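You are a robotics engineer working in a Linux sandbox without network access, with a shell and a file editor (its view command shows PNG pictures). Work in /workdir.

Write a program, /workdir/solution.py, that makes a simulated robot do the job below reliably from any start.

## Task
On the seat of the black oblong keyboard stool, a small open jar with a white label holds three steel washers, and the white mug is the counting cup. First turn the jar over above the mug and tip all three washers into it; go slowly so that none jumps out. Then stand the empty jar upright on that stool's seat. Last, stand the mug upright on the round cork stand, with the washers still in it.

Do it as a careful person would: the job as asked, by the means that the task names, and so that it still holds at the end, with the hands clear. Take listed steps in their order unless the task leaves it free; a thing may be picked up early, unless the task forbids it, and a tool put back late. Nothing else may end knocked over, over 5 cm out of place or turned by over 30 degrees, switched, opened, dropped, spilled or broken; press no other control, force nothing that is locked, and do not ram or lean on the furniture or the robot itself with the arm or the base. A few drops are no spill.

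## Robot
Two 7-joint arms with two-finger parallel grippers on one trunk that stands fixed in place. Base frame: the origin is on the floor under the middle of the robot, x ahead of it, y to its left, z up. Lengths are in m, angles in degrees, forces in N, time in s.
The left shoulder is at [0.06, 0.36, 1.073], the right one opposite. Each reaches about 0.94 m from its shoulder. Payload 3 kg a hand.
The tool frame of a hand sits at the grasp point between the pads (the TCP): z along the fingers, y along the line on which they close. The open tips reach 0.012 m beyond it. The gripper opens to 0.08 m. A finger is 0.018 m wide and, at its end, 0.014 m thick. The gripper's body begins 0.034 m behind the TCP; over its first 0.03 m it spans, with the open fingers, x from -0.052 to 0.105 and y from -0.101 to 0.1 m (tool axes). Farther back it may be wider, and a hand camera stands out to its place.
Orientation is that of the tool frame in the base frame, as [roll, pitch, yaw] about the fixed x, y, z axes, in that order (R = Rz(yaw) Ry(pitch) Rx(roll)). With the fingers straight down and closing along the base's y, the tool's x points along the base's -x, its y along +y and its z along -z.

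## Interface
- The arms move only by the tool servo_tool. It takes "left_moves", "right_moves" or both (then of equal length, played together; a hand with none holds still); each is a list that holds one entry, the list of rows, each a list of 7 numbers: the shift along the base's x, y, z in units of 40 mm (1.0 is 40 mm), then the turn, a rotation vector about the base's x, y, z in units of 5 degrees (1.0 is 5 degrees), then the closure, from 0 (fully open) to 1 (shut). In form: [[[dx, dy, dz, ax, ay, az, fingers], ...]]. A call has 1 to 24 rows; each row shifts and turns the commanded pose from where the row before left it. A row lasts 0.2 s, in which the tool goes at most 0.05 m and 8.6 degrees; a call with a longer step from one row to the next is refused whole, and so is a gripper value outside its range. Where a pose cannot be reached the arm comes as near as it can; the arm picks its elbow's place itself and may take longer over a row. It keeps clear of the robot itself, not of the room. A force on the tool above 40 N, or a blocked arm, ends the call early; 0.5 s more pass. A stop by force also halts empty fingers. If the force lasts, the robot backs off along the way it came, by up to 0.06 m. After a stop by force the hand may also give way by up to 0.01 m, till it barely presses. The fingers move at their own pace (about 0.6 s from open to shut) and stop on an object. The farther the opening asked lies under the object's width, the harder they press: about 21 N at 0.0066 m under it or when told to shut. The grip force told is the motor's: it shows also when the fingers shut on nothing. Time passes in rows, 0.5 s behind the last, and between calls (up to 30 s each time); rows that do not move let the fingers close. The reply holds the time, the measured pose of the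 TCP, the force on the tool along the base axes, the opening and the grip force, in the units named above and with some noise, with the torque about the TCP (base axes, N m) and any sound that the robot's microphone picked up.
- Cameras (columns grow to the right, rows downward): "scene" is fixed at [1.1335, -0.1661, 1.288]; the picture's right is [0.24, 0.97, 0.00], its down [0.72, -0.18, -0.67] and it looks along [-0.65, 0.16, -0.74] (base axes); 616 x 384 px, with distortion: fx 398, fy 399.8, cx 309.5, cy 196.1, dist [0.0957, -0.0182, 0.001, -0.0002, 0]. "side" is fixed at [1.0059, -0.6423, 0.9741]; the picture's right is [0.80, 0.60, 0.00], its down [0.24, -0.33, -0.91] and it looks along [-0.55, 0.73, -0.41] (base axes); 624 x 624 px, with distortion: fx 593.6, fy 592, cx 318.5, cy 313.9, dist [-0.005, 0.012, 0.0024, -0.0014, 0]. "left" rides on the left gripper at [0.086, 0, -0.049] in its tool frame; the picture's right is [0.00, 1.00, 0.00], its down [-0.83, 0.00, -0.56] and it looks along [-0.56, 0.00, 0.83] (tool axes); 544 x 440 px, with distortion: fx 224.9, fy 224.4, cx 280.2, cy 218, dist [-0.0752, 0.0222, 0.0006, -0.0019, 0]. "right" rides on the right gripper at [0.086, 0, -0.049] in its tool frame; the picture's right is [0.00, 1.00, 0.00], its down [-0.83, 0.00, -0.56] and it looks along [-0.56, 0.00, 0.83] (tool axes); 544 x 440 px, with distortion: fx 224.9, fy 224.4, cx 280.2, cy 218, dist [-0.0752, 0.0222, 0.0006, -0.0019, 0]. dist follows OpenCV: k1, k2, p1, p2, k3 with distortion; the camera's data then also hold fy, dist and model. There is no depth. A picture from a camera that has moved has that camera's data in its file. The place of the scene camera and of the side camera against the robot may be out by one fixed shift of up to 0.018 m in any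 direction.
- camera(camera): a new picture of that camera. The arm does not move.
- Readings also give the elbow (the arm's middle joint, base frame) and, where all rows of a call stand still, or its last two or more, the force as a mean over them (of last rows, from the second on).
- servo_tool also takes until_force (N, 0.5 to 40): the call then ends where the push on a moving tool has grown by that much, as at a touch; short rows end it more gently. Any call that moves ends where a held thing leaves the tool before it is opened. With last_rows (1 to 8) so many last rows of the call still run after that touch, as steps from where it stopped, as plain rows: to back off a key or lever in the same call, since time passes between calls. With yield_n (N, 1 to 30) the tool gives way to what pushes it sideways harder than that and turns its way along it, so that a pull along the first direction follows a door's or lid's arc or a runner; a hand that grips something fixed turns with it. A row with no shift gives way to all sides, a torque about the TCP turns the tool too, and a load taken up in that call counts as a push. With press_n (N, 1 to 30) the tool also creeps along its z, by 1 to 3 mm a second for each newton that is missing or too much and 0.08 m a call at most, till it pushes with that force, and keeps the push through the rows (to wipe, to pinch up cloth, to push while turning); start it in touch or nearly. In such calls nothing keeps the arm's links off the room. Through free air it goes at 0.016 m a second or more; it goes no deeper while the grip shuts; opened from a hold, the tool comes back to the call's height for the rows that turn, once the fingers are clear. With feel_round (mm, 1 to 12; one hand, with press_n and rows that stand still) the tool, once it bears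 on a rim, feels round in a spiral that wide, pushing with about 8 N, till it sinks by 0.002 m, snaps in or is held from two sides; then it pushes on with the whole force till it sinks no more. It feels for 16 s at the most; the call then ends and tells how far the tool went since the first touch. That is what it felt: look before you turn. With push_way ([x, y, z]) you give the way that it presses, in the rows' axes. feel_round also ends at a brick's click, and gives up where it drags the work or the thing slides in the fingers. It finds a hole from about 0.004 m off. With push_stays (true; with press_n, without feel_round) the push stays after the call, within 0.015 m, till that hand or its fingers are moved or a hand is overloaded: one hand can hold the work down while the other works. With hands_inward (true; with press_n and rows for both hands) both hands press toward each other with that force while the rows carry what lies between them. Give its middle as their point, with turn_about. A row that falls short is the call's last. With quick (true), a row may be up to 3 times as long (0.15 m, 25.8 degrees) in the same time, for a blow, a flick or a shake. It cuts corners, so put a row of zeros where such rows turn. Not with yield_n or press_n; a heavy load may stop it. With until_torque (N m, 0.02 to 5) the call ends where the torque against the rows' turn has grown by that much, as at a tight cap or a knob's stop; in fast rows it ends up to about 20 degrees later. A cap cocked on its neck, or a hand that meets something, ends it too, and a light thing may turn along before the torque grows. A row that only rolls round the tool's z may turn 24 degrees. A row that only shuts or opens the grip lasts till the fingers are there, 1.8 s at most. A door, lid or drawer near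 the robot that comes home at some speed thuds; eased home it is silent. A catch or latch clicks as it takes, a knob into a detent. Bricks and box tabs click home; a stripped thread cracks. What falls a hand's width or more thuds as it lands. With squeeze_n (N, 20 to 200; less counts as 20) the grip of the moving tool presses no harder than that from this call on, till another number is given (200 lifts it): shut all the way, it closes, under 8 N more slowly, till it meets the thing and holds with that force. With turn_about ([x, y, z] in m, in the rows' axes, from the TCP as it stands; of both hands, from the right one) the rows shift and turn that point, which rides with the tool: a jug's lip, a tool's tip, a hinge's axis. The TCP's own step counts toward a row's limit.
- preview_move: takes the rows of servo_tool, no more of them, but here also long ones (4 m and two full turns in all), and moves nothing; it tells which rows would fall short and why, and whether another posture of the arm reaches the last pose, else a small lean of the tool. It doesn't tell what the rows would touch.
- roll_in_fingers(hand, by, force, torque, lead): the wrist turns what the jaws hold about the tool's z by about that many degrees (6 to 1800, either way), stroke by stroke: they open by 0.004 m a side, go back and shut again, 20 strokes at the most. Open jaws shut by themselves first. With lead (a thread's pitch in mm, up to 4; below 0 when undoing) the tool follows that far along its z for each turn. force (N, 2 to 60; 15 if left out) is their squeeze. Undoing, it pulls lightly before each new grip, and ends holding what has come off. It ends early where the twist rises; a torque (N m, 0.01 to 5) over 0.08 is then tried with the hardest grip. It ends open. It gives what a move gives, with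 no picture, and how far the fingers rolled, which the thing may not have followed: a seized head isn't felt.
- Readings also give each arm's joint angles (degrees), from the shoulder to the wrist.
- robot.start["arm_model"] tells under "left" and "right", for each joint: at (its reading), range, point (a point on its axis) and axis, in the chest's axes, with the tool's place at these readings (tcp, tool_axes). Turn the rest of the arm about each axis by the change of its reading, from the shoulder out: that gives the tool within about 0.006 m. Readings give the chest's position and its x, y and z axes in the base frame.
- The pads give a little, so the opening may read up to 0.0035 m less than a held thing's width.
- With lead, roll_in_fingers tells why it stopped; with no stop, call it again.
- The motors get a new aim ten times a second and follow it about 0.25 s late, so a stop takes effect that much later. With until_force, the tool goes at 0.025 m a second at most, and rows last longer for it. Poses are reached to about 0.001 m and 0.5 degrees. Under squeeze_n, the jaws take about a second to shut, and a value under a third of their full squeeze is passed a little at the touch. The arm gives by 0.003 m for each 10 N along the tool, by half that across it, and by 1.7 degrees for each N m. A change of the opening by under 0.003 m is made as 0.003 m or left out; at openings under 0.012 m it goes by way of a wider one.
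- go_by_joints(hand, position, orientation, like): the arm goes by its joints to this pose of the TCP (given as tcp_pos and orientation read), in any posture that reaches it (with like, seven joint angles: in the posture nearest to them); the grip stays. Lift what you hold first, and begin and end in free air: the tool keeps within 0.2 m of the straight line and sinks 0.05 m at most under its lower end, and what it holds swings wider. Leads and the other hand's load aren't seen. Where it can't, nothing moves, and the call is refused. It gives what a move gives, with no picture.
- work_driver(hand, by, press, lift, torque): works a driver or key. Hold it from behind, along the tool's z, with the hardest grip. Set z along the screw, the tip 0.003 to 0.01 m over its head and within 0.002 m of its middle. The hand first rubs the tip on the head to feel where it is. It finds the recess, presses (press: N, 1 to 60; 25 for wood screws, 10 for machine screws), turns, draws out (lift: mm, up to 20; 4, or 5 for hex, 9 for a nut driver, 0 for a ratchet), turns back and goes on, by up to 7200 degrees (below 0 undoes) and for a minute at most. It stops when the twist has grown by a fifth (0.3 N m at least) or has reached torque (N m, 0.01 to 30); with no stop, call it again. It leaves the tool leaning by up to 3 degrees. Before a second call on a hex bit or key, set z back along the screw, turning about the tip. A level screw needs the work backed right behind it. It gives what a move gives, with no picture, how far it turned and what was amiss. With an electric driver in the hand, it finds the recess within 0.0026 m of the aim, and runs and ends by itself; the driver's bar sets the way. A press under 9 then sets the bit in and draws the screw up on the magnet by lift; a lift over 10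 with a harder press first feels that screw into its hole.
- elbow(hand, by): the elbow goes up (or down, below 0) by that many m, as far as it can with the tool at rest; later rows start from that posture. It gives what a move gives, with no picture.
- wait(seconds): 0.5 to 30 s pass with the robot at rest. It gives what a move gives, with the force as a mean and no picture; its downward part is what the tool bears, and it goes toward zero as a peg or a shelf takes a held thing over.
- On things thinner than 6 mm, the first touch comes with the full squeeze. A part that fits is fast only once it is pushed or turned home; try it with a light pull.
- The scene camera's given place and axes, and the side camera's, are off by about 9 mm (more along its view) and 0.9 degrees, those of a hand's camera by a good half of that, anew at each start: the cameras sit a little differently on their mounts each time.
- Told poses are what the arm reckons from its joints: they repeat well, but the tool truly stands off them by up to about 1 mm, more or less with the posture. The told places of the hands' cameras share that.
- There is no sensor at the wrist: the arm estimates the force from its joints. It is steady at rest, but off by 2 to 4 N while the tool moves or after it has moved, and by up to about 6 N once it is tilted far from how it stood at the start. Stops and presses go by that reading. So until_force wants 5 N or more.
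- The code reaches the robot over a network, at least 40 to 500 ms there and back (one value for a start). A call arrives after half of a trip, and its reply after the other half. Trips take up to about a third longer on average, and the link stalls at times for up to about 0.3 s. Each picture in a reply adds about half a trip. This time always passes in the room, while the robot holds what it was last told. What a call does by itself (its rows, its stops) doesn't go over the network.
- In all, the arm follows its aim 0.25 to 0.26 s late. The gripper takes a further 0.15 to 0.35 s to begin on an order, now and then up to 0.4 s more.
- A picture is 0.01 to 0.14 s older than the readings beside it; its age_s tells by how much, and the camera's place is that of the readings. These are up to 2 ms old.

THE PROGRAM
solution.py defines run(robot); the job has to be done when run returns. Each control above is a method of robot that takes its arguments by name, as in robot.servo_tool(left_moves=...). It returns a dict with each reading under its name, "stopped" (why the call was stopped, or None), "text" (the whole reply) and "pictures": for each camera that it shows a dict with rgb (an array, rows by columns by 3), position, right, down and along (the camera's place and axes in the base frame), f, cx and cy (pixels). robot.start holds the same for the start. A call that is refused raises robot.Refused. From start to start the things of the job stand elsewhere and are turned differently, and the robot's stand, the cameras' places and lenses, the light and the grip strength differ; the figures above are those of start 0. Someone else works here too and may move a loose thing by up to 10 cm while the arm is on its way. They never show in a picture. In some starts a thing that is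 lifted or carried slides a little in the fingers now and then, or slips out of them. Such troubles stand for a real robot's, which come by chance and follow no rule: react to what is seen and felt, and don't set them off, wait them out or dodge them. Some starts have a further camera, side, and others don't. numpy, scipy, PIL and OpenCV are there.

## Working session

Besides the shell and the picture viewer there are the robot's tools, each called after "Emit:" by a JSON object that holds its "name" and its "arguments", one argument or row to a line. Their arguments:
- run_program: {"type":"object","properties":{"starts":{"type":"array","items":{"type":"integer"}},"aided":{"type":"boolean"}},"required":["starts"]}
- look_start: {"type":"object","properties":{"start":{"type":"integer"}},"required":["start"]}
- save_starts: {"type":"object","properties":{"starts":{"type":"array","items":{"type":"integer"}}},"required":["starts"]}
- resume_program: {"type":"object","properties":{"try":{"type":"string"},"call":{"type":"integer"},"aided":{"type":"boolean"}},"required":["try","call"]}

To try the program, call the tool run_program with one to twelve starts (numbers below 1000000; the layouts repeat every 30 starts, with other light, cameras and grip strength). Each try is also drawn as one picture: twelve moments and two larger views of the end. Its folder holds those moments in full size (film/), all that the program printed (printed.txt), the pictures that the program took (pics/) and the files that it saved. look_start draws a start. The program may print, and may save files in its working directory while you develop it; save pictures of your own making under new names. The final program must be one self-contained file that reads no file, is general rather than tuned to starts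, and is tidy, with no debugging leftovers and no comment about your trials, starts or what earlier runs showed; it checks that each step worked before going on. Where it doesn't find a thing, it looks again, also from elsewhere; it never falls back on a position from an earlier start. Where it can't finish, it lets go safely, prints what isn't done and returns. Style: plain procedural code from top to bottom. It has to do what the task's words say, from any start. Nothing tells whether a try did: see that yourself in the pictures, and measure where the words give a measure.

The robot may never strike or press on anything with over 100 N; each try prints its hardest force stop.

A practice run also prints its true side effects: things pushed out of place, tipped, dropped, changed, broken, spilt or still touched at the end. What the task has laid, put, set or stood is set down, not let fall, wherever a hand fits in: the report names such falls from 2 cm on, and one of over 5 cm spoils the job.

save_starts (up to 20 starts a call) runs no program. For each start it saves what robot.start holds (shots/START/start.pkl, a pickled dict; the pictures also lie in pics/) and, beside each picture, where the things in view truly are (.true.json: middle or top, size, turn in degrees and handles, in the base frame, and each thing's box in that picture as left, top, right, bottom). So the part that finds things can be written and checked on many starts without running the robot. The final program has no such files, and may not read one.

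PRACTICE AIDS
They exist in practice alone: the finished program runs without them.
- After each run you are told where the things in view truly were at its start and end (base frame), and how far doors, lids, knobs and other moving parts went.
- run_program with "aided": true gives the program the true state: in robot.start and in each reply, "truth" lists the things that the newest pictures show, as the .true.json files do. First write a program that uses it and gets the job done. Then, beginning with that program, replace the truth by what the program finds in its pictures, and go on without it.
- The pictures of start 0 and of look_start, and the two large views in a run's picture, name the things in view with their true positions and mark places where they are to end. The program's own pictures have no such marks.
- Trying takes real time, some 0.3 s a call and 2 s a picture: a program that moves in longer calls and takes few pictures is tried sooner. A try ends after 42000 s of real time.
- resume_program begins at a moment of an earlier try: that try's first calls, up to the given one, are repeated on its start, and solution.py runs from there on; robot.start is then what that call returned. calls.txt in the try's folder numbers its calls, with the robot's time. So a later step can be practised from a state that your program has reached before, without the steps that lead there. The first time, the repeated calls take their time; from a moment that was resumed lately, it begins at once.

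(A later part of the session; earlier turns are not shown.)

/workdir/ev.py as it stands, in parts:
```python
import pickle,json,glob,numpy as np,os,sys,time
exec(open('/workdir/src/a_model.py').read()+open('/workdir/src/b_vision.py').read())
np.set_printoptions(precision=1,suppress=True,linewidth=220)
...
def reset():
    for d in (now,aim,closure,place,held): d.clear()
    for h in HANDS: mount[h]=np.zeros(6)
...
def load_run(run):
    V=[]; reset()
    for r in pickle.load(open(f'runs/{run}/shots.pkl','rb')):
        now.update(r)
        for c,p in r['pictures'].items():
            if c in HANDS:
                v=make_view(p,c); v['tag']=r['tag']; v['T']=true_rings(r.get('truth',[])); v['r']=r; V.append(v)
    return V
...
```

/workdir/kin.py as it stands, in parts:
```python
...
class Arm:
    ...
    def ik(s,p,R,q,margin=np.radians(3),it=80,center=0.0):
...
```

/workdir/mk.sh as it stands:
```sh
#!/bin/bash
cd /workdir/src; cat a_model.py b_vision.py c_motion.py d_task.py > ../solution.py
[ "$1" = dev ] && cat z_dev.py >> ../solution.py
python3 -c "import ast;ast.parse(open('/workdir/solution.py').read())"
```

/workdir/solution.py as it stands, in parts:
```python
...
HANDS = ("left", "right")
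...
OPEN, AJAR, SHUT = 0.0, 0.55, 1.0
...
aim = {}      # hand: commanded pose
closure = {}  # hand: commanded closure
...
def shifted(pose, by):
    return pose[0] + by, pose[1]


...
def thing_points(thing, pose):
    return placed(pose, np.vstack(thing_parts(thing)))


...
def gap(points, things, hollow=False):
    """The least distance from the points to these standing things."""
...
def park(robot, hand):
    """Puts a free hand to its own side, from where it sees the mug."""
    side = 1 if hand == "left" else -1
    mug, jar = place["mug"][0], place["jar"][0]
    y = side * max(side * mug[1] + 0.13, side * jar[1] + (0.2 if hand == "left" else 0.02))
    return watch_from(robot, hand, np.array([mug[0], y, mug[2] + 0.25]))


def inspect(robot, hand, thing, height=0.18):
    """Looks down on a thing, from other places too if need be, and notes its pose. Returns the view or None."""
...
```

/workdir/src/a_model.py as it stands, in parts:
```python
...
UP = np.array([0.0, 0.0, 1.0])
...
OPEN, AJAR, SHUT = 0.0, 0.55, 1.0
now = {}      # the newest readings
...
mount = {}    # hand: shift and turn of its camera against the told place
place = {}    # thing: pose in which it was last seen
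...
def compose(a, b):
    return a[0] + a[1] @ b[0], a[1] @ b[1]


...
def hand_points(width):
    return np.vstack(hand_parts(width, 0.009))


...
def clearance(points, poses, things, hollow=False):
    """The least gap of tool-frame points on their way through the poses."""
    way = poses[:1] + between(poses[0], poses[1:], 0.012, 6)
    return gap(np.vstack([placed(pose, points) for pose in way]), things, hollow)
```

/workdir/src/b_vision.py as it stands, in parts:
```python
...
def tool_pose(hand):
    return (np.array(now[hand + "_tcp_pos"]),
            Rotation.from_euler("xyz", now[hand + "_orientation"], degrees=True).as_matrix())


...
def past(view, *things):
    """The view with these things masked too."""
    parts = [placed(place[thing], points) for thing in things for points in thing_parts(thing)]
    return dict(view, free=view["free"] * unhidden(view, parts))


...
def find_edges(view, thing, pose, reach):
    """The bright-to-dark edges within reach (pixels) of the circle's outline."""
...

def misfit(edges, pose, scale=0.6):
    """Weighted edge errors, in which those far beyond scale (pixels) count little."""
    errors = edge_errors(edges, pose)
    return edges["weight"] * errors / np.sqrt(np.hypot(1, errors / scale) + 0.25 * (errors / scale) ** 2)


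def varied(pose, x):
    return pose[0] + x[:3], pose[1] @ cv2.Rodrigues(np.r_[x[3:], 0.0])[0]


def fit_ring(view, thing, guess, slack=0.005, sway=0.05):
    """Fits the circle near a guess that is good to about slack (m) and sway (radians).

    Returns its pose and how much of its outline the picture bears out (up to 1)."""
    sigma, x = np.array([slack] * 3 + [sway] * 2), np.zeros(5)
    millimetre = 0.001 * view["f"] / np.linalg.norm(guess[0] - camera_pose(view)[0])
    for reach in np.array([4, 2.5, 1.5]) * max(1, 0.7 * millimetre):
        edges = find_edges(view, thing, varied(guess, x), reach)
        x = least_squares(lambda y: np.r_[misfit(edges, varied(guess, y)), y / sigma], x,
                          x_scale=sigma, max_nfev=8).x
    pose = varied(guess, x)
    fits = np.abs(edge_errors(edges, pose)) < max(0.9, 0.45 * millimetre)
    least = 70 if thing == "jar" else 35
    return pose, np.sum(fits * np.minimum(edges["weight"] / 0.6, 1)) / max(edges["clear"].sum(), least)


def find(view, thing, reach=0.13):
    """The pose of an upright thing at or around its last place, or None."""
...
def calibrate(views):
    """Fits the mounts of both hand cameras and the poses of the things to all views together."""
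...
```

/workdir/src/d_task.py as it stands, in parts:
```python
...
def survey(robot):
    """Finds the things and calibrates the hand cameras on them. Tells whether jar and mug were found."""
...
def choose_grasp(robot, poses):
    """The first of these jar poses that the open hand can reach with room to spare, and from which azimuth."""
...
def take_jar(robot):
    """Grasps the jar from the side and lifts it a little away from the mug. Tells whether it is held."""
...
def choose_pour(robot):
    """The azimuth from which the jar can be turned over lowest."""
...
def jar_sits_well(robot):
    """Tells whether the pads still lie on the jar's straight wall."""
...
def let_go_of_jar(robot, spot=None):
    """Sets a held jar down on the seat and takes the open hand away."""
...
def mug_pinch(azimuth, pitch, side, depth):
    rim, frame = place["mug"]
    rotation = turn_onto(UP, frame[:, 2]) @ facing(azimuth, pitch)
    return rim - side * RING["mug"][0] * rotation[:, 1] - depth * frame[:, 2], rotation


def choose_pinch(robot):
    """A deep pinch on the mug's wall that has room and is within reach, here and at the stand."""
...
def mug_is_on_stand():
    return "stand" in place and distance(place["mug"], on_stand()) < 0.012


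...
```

```bash
cd /workdir && python3 - <<'E'
def sub(f,a,b,n=1):
    s=open(f).read(); assert s.count(a)==n,(f,a,s.count(a)); open(f,'w').write(s.replace(a,b))
B='src/b_vision.py'
sub(B,'''    for reach in np.array([4, 2.5, 1.5]) * max(1, 0.7 * millimetre):
        edges = find_edges(view, thing, varied(guess, x), reach)
        x = least_squares(lambda y: np.r_[misfit(edges, varied(guess, y)), y / sigma], x,
                          x_scale=sigma, max_nfev=8).x
''','''    for reach in np.maximum([4, 3, 2.4, 1.5], np.array([5, 2.8, 1.7, 1]) * millimetre):
        edges = find_edges(view, thing, varied(guess, x), reach)
        x = least_squares(lambda y: np.r_[misfit(edges, varied(guess, y), max(0.6, reach / 4)), y / sigma], x,
                          x_scale=sigma, max_nfev=8).x
''')
sub(B,"def misfit(edges, pose, scale=0.6):","def misfit(edges, pose, scale):")
E
cat > t17.py <<'E'
# replay every logged find with the present code
from ev import *
import re
R={}
for run in [r[5:] for a in sys.argv[1:] for r in sorted(glob.glob(f'runs/{a}_*'))]:
    V=load_run(run); L=open(f'runs/{run}/log.txt').read().split('\n'); cal=False
    reset(); place.update(V[2]['r']['place']); calibrate(V[:8]); T={k:x for v in V[:8] for k,x in v['T'].items()}
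    print(run,'cal',*[f'{t}{(place[t][0]-T[t])*1000}' if t in T else t+'?' for t in place]); M=dict(mount)
    for l in L:
        if ' mount ' in l: cal=True
        if ' picture ' in l: n=int(l.split()[2])
        m=re.search(r'find view:(\w+) (\w+)',l)
        if cal and m:
            t=m[2]; v=V[n]; now.update(v['r']); mount.update(M); place.update(v['r']['place'])
            for h,(k,ih) in v['r']['held'].items(): place[k]=compose(tool_pose(h),ih)
            if t not in place: continue
            if t=='stand': v=past(v,'mug')
            if t=='mug' and 'right' in v['r']['held']: v=past(v,'jar')
            t0=time.time(); p=find(v,t); dt=time.time()-t0
            if p is None or t not in v['T']:
                if (p is None)!=(t not in v['T']): print('   ',n,v['hand'],t,'missed' if p is None else 'false?',l.endswith('None'))
                continue
            e=(p[0]-v['T'][t])*1000; R.setdefault(t,[]).append(np.r_[e,fit_ring(v,t,p)[1],dt])
            if np.linalg.norm(e)>6.5: print('   ',n,v['hand'],t,e)
for t,o in R.items():
    o=np.array(o); print(t,len(o),'mean',o[:,:3].mean(0),'sd',o[:,:3].std(0),'support',np.percentile(o[:,3],[0,3,50]).round(2).tolist(),'dt',o[:,4].mean().round(2))
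E
python3 t17.py 011 012
```

```text
011_start10 cal mug[ 1.  -1.7  0.2] jar[ 0.6 -1.6  0.1] stand[ 0.3 -1.4  1.2]
011_start12 cal mug[ 0.3 -1.6  0.6] jar[-0.5 -2.1 -1. ] stand[ 1.2 -0.7  1.1]
011_start13 cal mug[-0.8  0.7 -0.3] jar[-1.   0.5 -1.7] stand[-0.7  1.9 -0.2]
    37 left mug [-1.6  6.2 -1.8]
    38 right stand [-0.8 -6.3  8.6]
011_start14 cal mug[-0.2 -1.6 -0.4] jar[-0.6 -1.4 -0.7] stand[-0.3 -1.2 -0.2]
011_start15 cal mug[1.7 0.9 0.9] jar[ 0.9  1.1 -0.6] stand[2.  1.2 1.4]
011_start16 cal mug[1.  0.2 0.6] jar[ 0.3  0.4 -0.5] stand[2.1 1.1 0.2]
011_start17 cal mug[ 0.2 -1.1  0.6] jar[-0.4 -0.6  0.1] stand[-0.5  1.2  0.3]
011_start18 cal mug[ 1.2 -1.2  0.7] jar[ 0.4 -0.7 -0. ] stand[ 2.3 -1.   1.1]
    38 right stand [ 1.2 -6.2  8.4]
011_start19 cal mug[-0.4  0.4  0.9] jar[-0.7  0.5 -0. ] stand[-0.9  1.3  1.9]
011_start3 cal mug[ 1.7 -0.8  0.6] jar[ 1.  -0.2 -0.1] stand[ 1.7 -0.8  0.4]
    47 right stand [ 1.9 -7.1  6.5]
011_start5 cal mug[ 2.2 -1.2  1.1] jar[ 1.3 -0.5  1.3] stand[ 2.2 -1.4  1.7]
011_start9 cal mug[ 0.9 -0.6 -0.2] jar[ 0.  -0.6 -1.4] stand[ 1.3  0.6 -0.4]
012_start11 cal mug[ 1.3 -1.4  0.3] jar[ 0.9 -1.  -0.4]
    56 left mug missed True
    57 left mug missed True
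    58 left mug missed True
    59 left mug missed True
    60 left mug missed True
    61 left mug missed True
012_start20 cal mug[ 0.5 -1.6  0.4] jar[-0.1 -1.3  0.2] stand[-0.7 -1.5  0.6]
    23 right jar missed True
    24 right jar missed True
    25 right jar missed True
    26 right jar missed True
    27 right jar missed True
    28 right jar missed True
012_start21 cal mug[0.9 0.8 0. ] jar[ 0.4  0.9 -1.5] stand[0.5 2.3 1.2]
012_start22 cal mug[-0.9  0.7 -0.5] jar[-1.3  0.6 -1.8] stand[-1.3  2.  -0.1]
    43 right jar [-3.7 -2.7  4.9]
012_start23 cal mug[ 1.2 -0.6  0.6] jar[ 0.3 -0.1 -0.2] stand[1.6 0.2 1.3]
012_start24 cal mug[ 0.6  1.1 -0.3] jar[ 0.2  0.6 -1.8] stand[ 0.3  1.7 -0.7]
012_start25 cal mug[ 0.2 -0.1 -0.4] jar[-0.4  0.2 -1.5] stand[ 0.5  0.6 -0. ]
012_start26 cal mug[ 1.1 -0.7  0.3] jar[ 0.5 -0.  -0.3] stand[ 0.1 -0.9 -0.5]
012_start27 cal mug[ 0.9 -0.1  0.6] jar[ 0.1  0.3 -0.4] stand[1.6 0.6 0. ]
012_start28 cal mug[0.4 0.1 0.8] jar[ 0.2  0.3 -0. ] stand[-0.2  0.9  1.6]
012_start29 cal mug[-0.8 -0.5 -0.8] jar[-1.  -0.5 -1.9] stand[-1.8  0.5 -1.1]
    34 right jar [-3.6 -4.   4.8]
    50 right jar [-3.5 -4.2  6.1]
    52 right jar [-3.5 -4.1  5.8]
012_start30 cal mug[-0.2  0.5 -0.5] jar[-1.   0.3 -1.8] stand[ 0.5  1.4 -0.9]
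mug 289 mean [0.7 0.2 0.3] sd [1.2 1.7 0.9] support [0.86, 0.93, 0.98] dt 0.06
jar 170 mean [-0.3 -0.7  0.3] sd [1.5 1.1 1.4] support [0.75, 0.76, 0.88] dt 0.06
stand 135 mean [0.1 0.3 1. ] sd [1.1 1.6 1.5] support [0.57, 0.63, 0.98] dt 0.06
```

```bash
cd /workdir && sed -i 's/distance(place\["mug"\], on_stand()) < 0.012/distance(place["mug"], on_stand()) < 0.018/' src/d_task.py && ./mk.sh && cat >> solution.py <<'E'


def run(robot):
    now.update(robot.start)
    for hand in HANDS:
        aim[hand], closure[hand], mount[hand] = tool_pose(hand), OPEN, np.zeros(6)
    survey(robot)
    inspect(robot, "left", "mug"); park(robot, "left"); inspect(robot, "right", "jar")
    P = dict(place); f = open('cover.txt', 'w')
    def grid(thing, fn, dxs=(-0.07, 0, 0.07), dys=(-0.1, -0.07, 0, 0.07, 0.1)):
        print(thing, fn.__name__, P[thing][0].round(3), file=f)
        for dx in dxs:
            row = []
            for dy in dys:
                place.update(P); place[thing] = shifted(P[thing], np.array([dx, dy, 0]))
                if gap(thing_points(thing, place[thing]), [t for t in P if t != thing]) < 0.001 and (dx or dy): row.append('x'); continue
                row.append(fn())
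            print(dx, row, file=f, flush=True)
        place.update(P)
    def g(): return choose_grasp(robot, [place["jar"]])[1]
    def p(): return choose_pour(robot)
    def m(): return choose_pinch(robot)
    grid("jar", g); grid("mug", g)
    take_jar(robot); jar_sits_well(robot); 
    grid("mug", p)
    let_go_of_jar(robot); park(robot, "right"); P = dict(place)
    inspect(robot, "left", "stand", 0.27)
    grid("mug", m); grid("stand", m); grid("jar", m)
E
```

```text
(no output)
```

Emit:
{"name": "run_program", "arguments": {
  "starts": [0,1,2],
  "aided": true
}}

```text
start 0: the program ran to its end; ended at 103 s after 162 calls; force stops 0; side effects: none; picture: runs/013_start0/film.png
truly, at the start (base frame, m): small jar middle [0.652, -0.11, 0.509], turned -90.0 degrees; mug middle [0.652, -0.021, 0.514], turned -92.0 degrees; washer middle [0.65, -0.11, 0.472], turned -90.0 degrees; washer middle [0.65, -0.11, 0.474], turned -90.0 degrees; washer middle [0.65, -0.11, 0.477], turned -90.0 degrees; stool seat top [0.651, -0.002, 0.468], turned -100.0 degrees; cork record stand middle [0.668, 0.181, 0.474], turned -89.0 degrees
truly, at the end (base frame, m): small jar middle [0.653, -0.133, 0.509], turned -90.0 degrees; mug middle [0.652, -0.021, 0.514], turned -92.0 degrees; washer middle [0.651, -0.133, 0.472], turned -90.0 degrees; washer middle [0.651, -0.133, 0.474], turned -90.0 degrees; washer middle [0.651, -0.133, 0.477], turned -90.0 degrees; stool seat top [0.651, -0.002, 0.468], turned -100.0 degrees; cork record stand middle [0.668, 0.182, 0.474], turned -89.0 degrees; keyboard stool middle [0.651, -0.002, 0.234], turned -100.0 degrees

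start 1: the program ran to its end; ended at 88 s after 172 calls; force stops 0; side effects: none; picture: runs/013_start1/film.png
truly, at the start (base frame, m): small jar middle [0.652, -0.21, 0.509], turned -90.0 degrees; mug middle [0.652, -0.121, 0.514], turned -92.0 degrees; washer middle [0.65, -0.21, 0.472], turned -90.0 degrees; washer middle [0.65, -0.21, 0.474], turned -90.0 degrees; washer middle [0.65, -0.21, 0.477], turned -90.0 degrees; stool seat top [0.651, -0.102, 0.468], turned -100.0 degrees; cork record stand middle [0.668, 0.084, 0.474], turned -88.0 degrees
truly, at the end (base frame, m): small jar middle [0.648, -0.239, 0.51], turned -89.0 degrees; mug middle [0.652, -0.121, 0.514], turned -92.0 degrees; washer middle [0.649, -0.236, 0.472], turned -89.0 degrees; washer middle [0.649, -0.236, 0.475], turned -89.0 degrees; washer middle [0.649, -0.236, 0.477], turned -89.0 degrees; stool seat top [0.651, -0.102, 0.468], turned -100.0 degrees; cork record stand middle [0.668, 0.084, 0.474], turned -88.0 degrees; keyboard stool middle [0.651, -0.102, 0.234], turned -100.0 degrees
truly, parts that move: stool clamp knob turns from 0 (shut) to 360 (open) degrees: 360 at the start, 360 to 360 on the way, 360 at the end

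start 2: the program ran to its end; ended at 71 s after 151 calls; force stops 0; side effects: none; picture: runs/013_start2/film.png
truly, at the start (base frame, m): small jar middle [0.652, -0.16, 0.509], turned -90.0 degrees; mug middle [0.652, -0.071, 0.514], turned -92.0 degrees; washer middle [0.65, -0.16, 0.472], turned -90.0 degrees; washer middle [0.65, -0.16, 0.474], turned -90.0 degrees; washer middle [0.65, -0.16, 0.477], turned -90.0 degrees; stool seat top [0.651, -0.052, 0.468], turned -100.0 degrees; cork record stand middle [0.667, 0.133, 0.474], turned -92.0 degrees
truly, at the end (base frame, m): small jar middle [0.653, -0.182, 0.509], turned -90.0 degrees; mug middle [0.652, -0.071, 0.514], turned -92.0 degrees; washer middle [0.651, -0.183, 0.472], turned -90.0 degrees; washer middle [0.651, -0.183, 0.474], turned -90.0 degrees; washer middle [0.651, -0.183, 0.477], turned -90.0 degrees; stool seat top [0.651, -0.052, 0.468], turned -100.0 degrees; cork record stand middle [0.667, 0.133, 0.474], turned -92.0 degrees; keyboard stool middle [0.651, -0.052, 0.234], turned -100.0 degrees
```

```bash
cd /workdir && ./mk.sh dev; for s in 0 1 2; do cat runs/013_start$s/cover.txt; done
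```

```text
jar g [ 0.655 -0.109  0.535]
-0.07 [50, 50, 50, 50, 'x']
0 [50, 50, 50, 'x', 'x']
0.07 [50, 50, 60, None, 'x']
mug g [ 0.654 -0.004  0.562]
-0.07 ['x', None, 70, 50, 50]
0 [None, 'x', 50, 50, 'x']
0.07 ['x', 50, 50, 50, 50]
mug p [ 0.654 -0.004  0.562]
-0.07 ['x', 18, 18, 18, 24]
0 [18, 'x', 18, 24, 'x']
0.07 ['x', 18, 18, 24, None]
mug m [ 0.654 -0.004  0.561]
-0.07 [(-25, 78, 1, 0.023), (-25, 78, 1, 0.023), (-25, 78, 1, 0.023), (-25, 78, 1, 0.023), (-25, 78, 1, 0.023)]
0 ['x', 'x', (-25, 78, 1, 0.023), (-25, 78, 1, 0.023), 'x']
0.07 [None, None, (-10, 78, 1, 0.023), (-25, 78, 1, 0.023), (-25, 78, 1, 0.023)]
stand m [0.669 0.182 0.485]
-0.07 [(-25, 78, 1, 0.023), (-25, 78, 1, 0.023), (-25, 78, 1, 0.023), (-25, 78, 1, 0.023), (-25, 78, 1, 0.023)]
0 ['x', (-25, 78, 1, 0.023), (-25, 78, 1, 0.023), (-25, 78, 1, 0.023), (-25, 78, 1, 0.023)]
0.07 [(-25, 78, 1, 0.023), (-25, 78, 1, 0.023), (-25, 78, 1, 0.023), (-25, 78, 1, 0.023), (-25, 78, 1, 0.023)]
jar m [ 0.655 -0.133  0.535]
-0.07 [(-25, 78, 1, 0.023), (-25, 78, 1, 0.023), (-25, 78, 1, 0.023), (-25, 78, 1, 0.023), (-25, 78, 1, 0.023)]
0 [(-25, 78, 1, 0.023), (-25, 78, 1, 0.023), (-25, 78, 1, 0.023), 'x', 'x']
0.07 [(-25, 78, 1, 0.023), (-25, 78, 1, 0.023), (-25, 78, 1, 0.023), (-25, 78, 1, 0.023), (-25, 78, 1, 0.023)]
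jar g [ 0.655 -0.21   0.536]
-0.07 [50, 50, 50, 50, 'x']
0 [50, 50, 50, 'x', 'x']
0.07 [50, 50, 60, None, None]
mug g [ 0.654 -0.104  0.563]
-0.07 [None, None, 70, 50, 50]
0 [None, 'x', 50, 50, 'x']
0.07 ['x', 50, 50, 50, 50]
mug p [ 0.654 -0.104  0.563]
-0.07 [18, 18, 18, 18, 18]
0 [18, 'x', 18, 18, 'x']
0.07 ['x', 18, 18, 18, 18]
mug m [ 0.654 -0.103  0.564]
-0.07 [(-25, 68, 1, 0.018), (-25, 78, 1, 0.023), (-25, 78, 1, 0.023), (-25, 78, 1, 0.023), (-25, 78, 1, 0.023)]
0 ['x', 'x', (-25, 78, 1, 0.023), (-25, 78, 1, 0.023), 'x']
0.07 [None, None, None, (5, 78, 1, 0.023), (-25, 78, 1, 0.023)]
stand m [0.67  0.085 0.485]
-0.07 [(-25, 78, 1, 0.023), (-25, 78, 1, 0.023), (-25, 78, 1, 0.023), (-25, 78, 1, 0.023), (-25, 78, 1, 0.023)]
0 ['x', (-25, 78, 1, 0.023), (-25, 78, 1, 0.023), (-25, 78, 1, 0.023), (-25, 78, 1, 0.023)]
0.07 [(5, 78, 1, 0.023), (-25, 78, 1, 0.023), (-25, 78, 1, 0.023), (-25, 78, 1, 0.023), (-25, 78, 1, 0.023)]
jar m [ 0.655 -0.234  0.535]
-0.07 [(-25, 78, 1, 0.023), (-25, 78, 1, 0.023), (-25, 78, 1, 0.023), (-25, 78, 1, 0.023), (-25, 78, 1, 0.023)]
0 [(-25, 78, 1, 0.023), (-25, 78, 1, 0.023), (-25, 78, 1, 0.023), 'x', 'x']
0.07 [(-25, 78, 1, 0.023), (-25, 78, 1, 0.023), (-25, 78, 1, 0.023), (-25, 78, 1, 0.023), (-25, 78, 1, 0.023)]
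jar g [ 0.655 -0.16   0.535]
-0.07 [50, 50, 50, 50, 'x']
0 [50, 50, 50, 'x', 'x']
0.07 [50, 50, 60, None, 'x']
mug g [ 0.654 -0.055  0.562]
-0.07 ['x', None, 70, 50, 50]
0 [None, 'x', 50, 50, 'x']
0.07 ['x', 50, 50, 50, 50]
mug p [ 0.654 -0.055  0.562]
-0.07 ['x', 18, 18, 18, 18]
0 [18, 'x', 18, 18, 'x']
0.07 ['x', 18, 18, 18, 24]
mug m [ 0.654 -0.054  0.562]
-0.07 [(-25, 78, 1, 0.023), (-25, 78, 1, 0.023), (-25, 78, 1, 0.023), (-25, 78, 1, 0.023), (-25, 78, 1, 0.023)]
0 ['x', 'x', (-25, 78, 1, 0.023), (-25, 78, 1, 0.023), 'x']
0.07 [None, None, (-10, 68, 1, 0.018), (-25, 78, 1, 0.023), (-25, 78, 1, 0.023)]
stand m [0.669 0.133 0.485]
-0.07 [(-25, 78, 1, 0.023), (-25, 78, 1, 0.023), (-25, 78, 1, 0.023), (-25, 78, 1, 0.023), (-25, 78, 1, 0.023)]
0 ['x', (-25, 78, 1, 0.023), (-25, 78, 1, 0.023), (-25, 78, 1, 0.023), (-25, 78, 1, 0.023)]
0.07 [(-25, 78, 1, 0.023), (-25, 78, 1, 0.023), (-25, 78, 1, 0.023), (-25, 78, 1, 0.023), (-25, 78, 1, 0.023)]
jar m [ 0.655 -0.183  0.535]
-0.07 [(-25, 78, 1, 0.023), (-25, 78, 1, 0.023), (-25, 78, 1, 0.023), (-25, 78, 1, 0.023), (-25, 78, 1, 0.023)]
0 [(-25, 78, 1, 0.023), (-25, 78, 1, 0.023), (-25, 78, 1, 0.023), 'x', 'x']
0.07 [(-25, 78, 1, 0.023), (-25, 78, 1, 0.023), (-25, 78, 1, 0.023), (-25, 78, 1, 0.023), (-25, 78, 1, 0.023)]
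```

```bash
cd /workdir && cat > t18.py <<'E'
from ev import *
exec(open('src/c_motion.py').read()+open('src/d_task.py').read())
place['mug']=(np.array([0.72,-0.15,0.562]),Rotation.from_euler('z',-92,degrees=True).as_matrix())
pts=hand_points(0.08*(1-AJAR))
for pitch in (78,68,60,55,50,45):
    print(pitch,[ (round(d*1000),round(1000*clearance(pts,[shifted(mug_pinch(-30,pitch,1,d),0.06*UP),mug_pinch(-30,pitch,1,d)],place,hollow=True),1)) for d in np.arange(0.006,0.026,0.002)])
E
python3 t18.py | sed 's/np.float64//g'; sed -n 1,60p kin.py
```

```text
78 [(6, (12.9)), (8, (12.9)), (10, (12.9)), (12, (12.9)), (14, (12.5)), (16, (10.5)), (18, (8.5)), (20, (6.5)), (22, (4.5)), (24, (2.5))]
68 [(6, (12.1)), (8, (12.1)), (10, (10.9)), (12, (8.9)), (14, (6.9)), (16, (4.9)), (18, (2.9)), (20, (0.9)), (22, (0.0)), (24, (0.0))]
60 [(6, (9.9)), (8, (7.9)), (10, (5.9)), (12, (3.9)), (14, (1.9)), (16, (0.0)), (18, (0.0)), (20, (0.0)), (22, (0.0)), (24, (0.0))]
55 [(6, (6.7)), (8, (4.7)), (10, (2.7)), (12, (0.7)), (14, (0.0)), (16, (0.0)), (18, (0.0)), (20, (0.0)), (22, (0.0)), (24, (0.0))]
50 [(6, (3.3)), (8, (1.3)), (10, (0.0)), (12, (0.0)), (14, (0.0)), (16, (0.0)), (18, (0.0)), (20, (0.0)), (22, (0.0)), (24, (0.0))]
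45 [(6, (0.3)), (8, (0.3)), (10, (0.3)), (12, (0.0)), (14, (0.0)), (16, (0.0)), (18, (0.0)), (20, (0.0)), (22, (0.0)), (24, (0.0))]
import numpy as np, pickle
from scipy.spatial.transform import Rotation as Rot
def rotm(axis,ang):
    x,y,z=axis;c,s=np.cos(ang),np.sin(ang);C=1-c
    return np.array([[c+x*x*C,x*y*C-z*s,x*z*C+y*s],[y*x*C+z*s,c+y*y*C,y*z*C-x*s],[z*x*C-y*s,z*y*C+x*s,c+z*z*C]])
class Arm:
    def __init__(s,start,hand):
        m=start['arm_model'][hand]; c=np.array(start['chest position'])
        s.q0=np.radians(m['at']); s.lim=np.radians(m['range']); s.P=np.array(m['point'])+c
        s.A=np.array(m['axis']); s.A/=np.linalg.norm(s.A,axis=1)[:,None]
        s.t=np.array(m['tcp'])+c; s.R=Rot.from_matrix(np.array(m['tool_axes']).T).as_matrix()
    def fk(s,q):
        R=np.eye(3);t=np.zeros(3);P=[];A=[]
        for i in range(7):
            p=R@s.P[i]+t;a=R@s.A[i];P.append(p);A.append(a)
            Ri=rotm(a,q[i]-s.q0[i]); R=Ri@R; t=Ri@(t-p)+p
        return R@s.t+t,R@s.R,np.array(P),np.array(A)
    def ik(s,p,R,q,margin=np.radians(3),it=80,center=0.0):
        q=np.array(q,float);lo=s.lim[:,0]+margin;hi=s.lim[:,1]-margin
        for k in range(it):
            t,Rc,P,A=s.fk(q)
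            e=np.r_[p-t,0.3*Rot.from_matrix(R@Rc.T).as_rotvec()]
            J=np.r_[np.cross(A,t-P).T,0.3*A.T]
            w=np.ones(7)
            for _ in range(3):
                Jw=J*w; dq=w*(Jw.T@np.linalg.solve(Jw@Jw.T+1e-4*np.eye(6),e))
                bad=((q+dq<lo)&(q<=lo+1e-6))|((q+dq>hi)&(q>=hi-1e-6))
                if not bad.any():break
                w[bad]=0
            if center and k<it-10:
                u=(q-(lo+hi)/2)/((hi-lo)/2); g=-center*u**5
                dq+=g-np.linalg.pinv(J)@(J@g)
            n=np.abs(dq).max()
            if n>0.3:dq*=0.3/n
            q=np.clip(q+dq,lo,hi)
            if not center and np.linalg.norm(e)<2e-4:break
        return q,np.linalg.norm(e)
    def marg(s,q): return np.degrees(np.minimum(q-s.lim[:,0],s.lim[:,1]-q))
def side_R(az,pitch,roll=0):
    az,pitch,roll=np.radians([az,pitch,roll])
    z=np.array([np.cos(az)*np.cos(pitch),np.sin(az)*np.cos(pitch),-np.sin(pitch)])
    y=np.array([np.sin(az),-np.cos(az),0]); x=np.cross(y,z)
    return np.c_[x,y,z]@rotm([0,0,1],roll)
```

```bash
cd /workdir && cat > t19.py <<'E'
from ev import *
from kin import Arm
exec(open('src/c_motion.py').read()+open('src/d_task.py').read())
st=pickle.load(open('shots/0/start.pkl','rb')); A=Arm(st,'left'); print(np.degrees(A.lim).round().tolist())
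for xy in ((0.724,-0.104),(0.724,-0.174),(0.70,-0.19),(0.724,-0.074)):
    place['mug']=(np.array([*xy,0.56]),np.eye(3)); print(xy)
    for pitch,d in ((78,.023),(68,.018),(60,.013),(55,.01)):
        o=[]
        for az in (20,5,-10,-25,-40,-55):
            p=mug_pinch(az,pitch,1,d); q,e=A.ik(p[0],p[1],np.radians([25,85,14,58,-30,29,-154]),margin=np.radians(2))
            o.append(f'{az}:{e*1000:.0f}')
        print('  ',pitch,*o,np.degrees(q).round())
E
python3 t19.py
```

```text
[[-164.0, 164.0], [-99.0, 99.0], [-164.0, 164.0], [6.0, 174.0], [-164.0, 164.0], [-33.0, 179.0], [-209.0, 119.0]]
(0.724, -0.104)
   78 20:36 5:91 -10:100 -25:109 -40:115 -55:115 [  30.   97.    5.   24.    0.   40. -207.]
   68 20:159 5:26 -10:27 -25:67 -40:113 -55:50 [  25.   97.   13.   41.   -7.   22. -207.]
   60 20:19 5:17 -10:23 -25:28 -40:36 -55:47 [  21.   97.   20.   45.  -13.   13. -207.]
   55 20:16 5:14 -10:23 -25:27 -40:38 -55:49 [  19.   97.   23.   48.  -17.    8. -207.]
(0.724, -0.174)
   78 20:113 5:117 -10:122 -25:126 -40:130 -55:133 [  35.   97.    4.   24.    0.   40. -202.]
   68 20:63 5:130 -10:137 -25:143 -40:147 -55:148 [  33.   97.    9.   24.    1.   30. -206.]
   60 20:60 5:56 -10:146 -25:157 -40:164 -55:170 [  29.   97.   18.   24.   -6.   22. -207.]
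   55 20:194 5:54 -10:144 -25:162 -40:175 -55:75 [  28.   97.   17.   43.   -6.    9. -207.]
(0.7, -0.19)
   78 20:109 5:114 -10:118 -25:123 -40:126 -55:129 [  37.   97.    4.   24.    0.   40. -200.]
   68 20:55 5:124 -10:131 -25:138 -40:143 -55:146 [  35.   97.    8.   24.    1.   29. -204.]
   60 20:183 5:50 -10:130 -25:145 -40:157 -55:164 [  33.   97.   15.   24.   -1.   21. -207.]
   55 20:51 5:48 -10:49 -25:52 -40:58 -55:67 [  31.   97.   15.   44.   -3.    8. -207.]
(0.724, -0.074)
   78 20:18 5:23 -10:53 -25:86 -40:104 -55:48 [  27.   97.    7.   38.   -3.   32. -207.]
   68 20:9 5:9 -10:13 -25:21 -40:29 -55:39 [  21.   97.   17.   43.  -12.   21. -207.]
   60 20:5 5:4 -10:8 -25:15 -40:24 -55:38 [  17.   97.   23.   48.  -19.   12. -207.]
   55 20:3 5:1 -10:8 -25:16 -40:23 -55:40 [  15.   97.   26.   51.  -22.    7. -207.]
```

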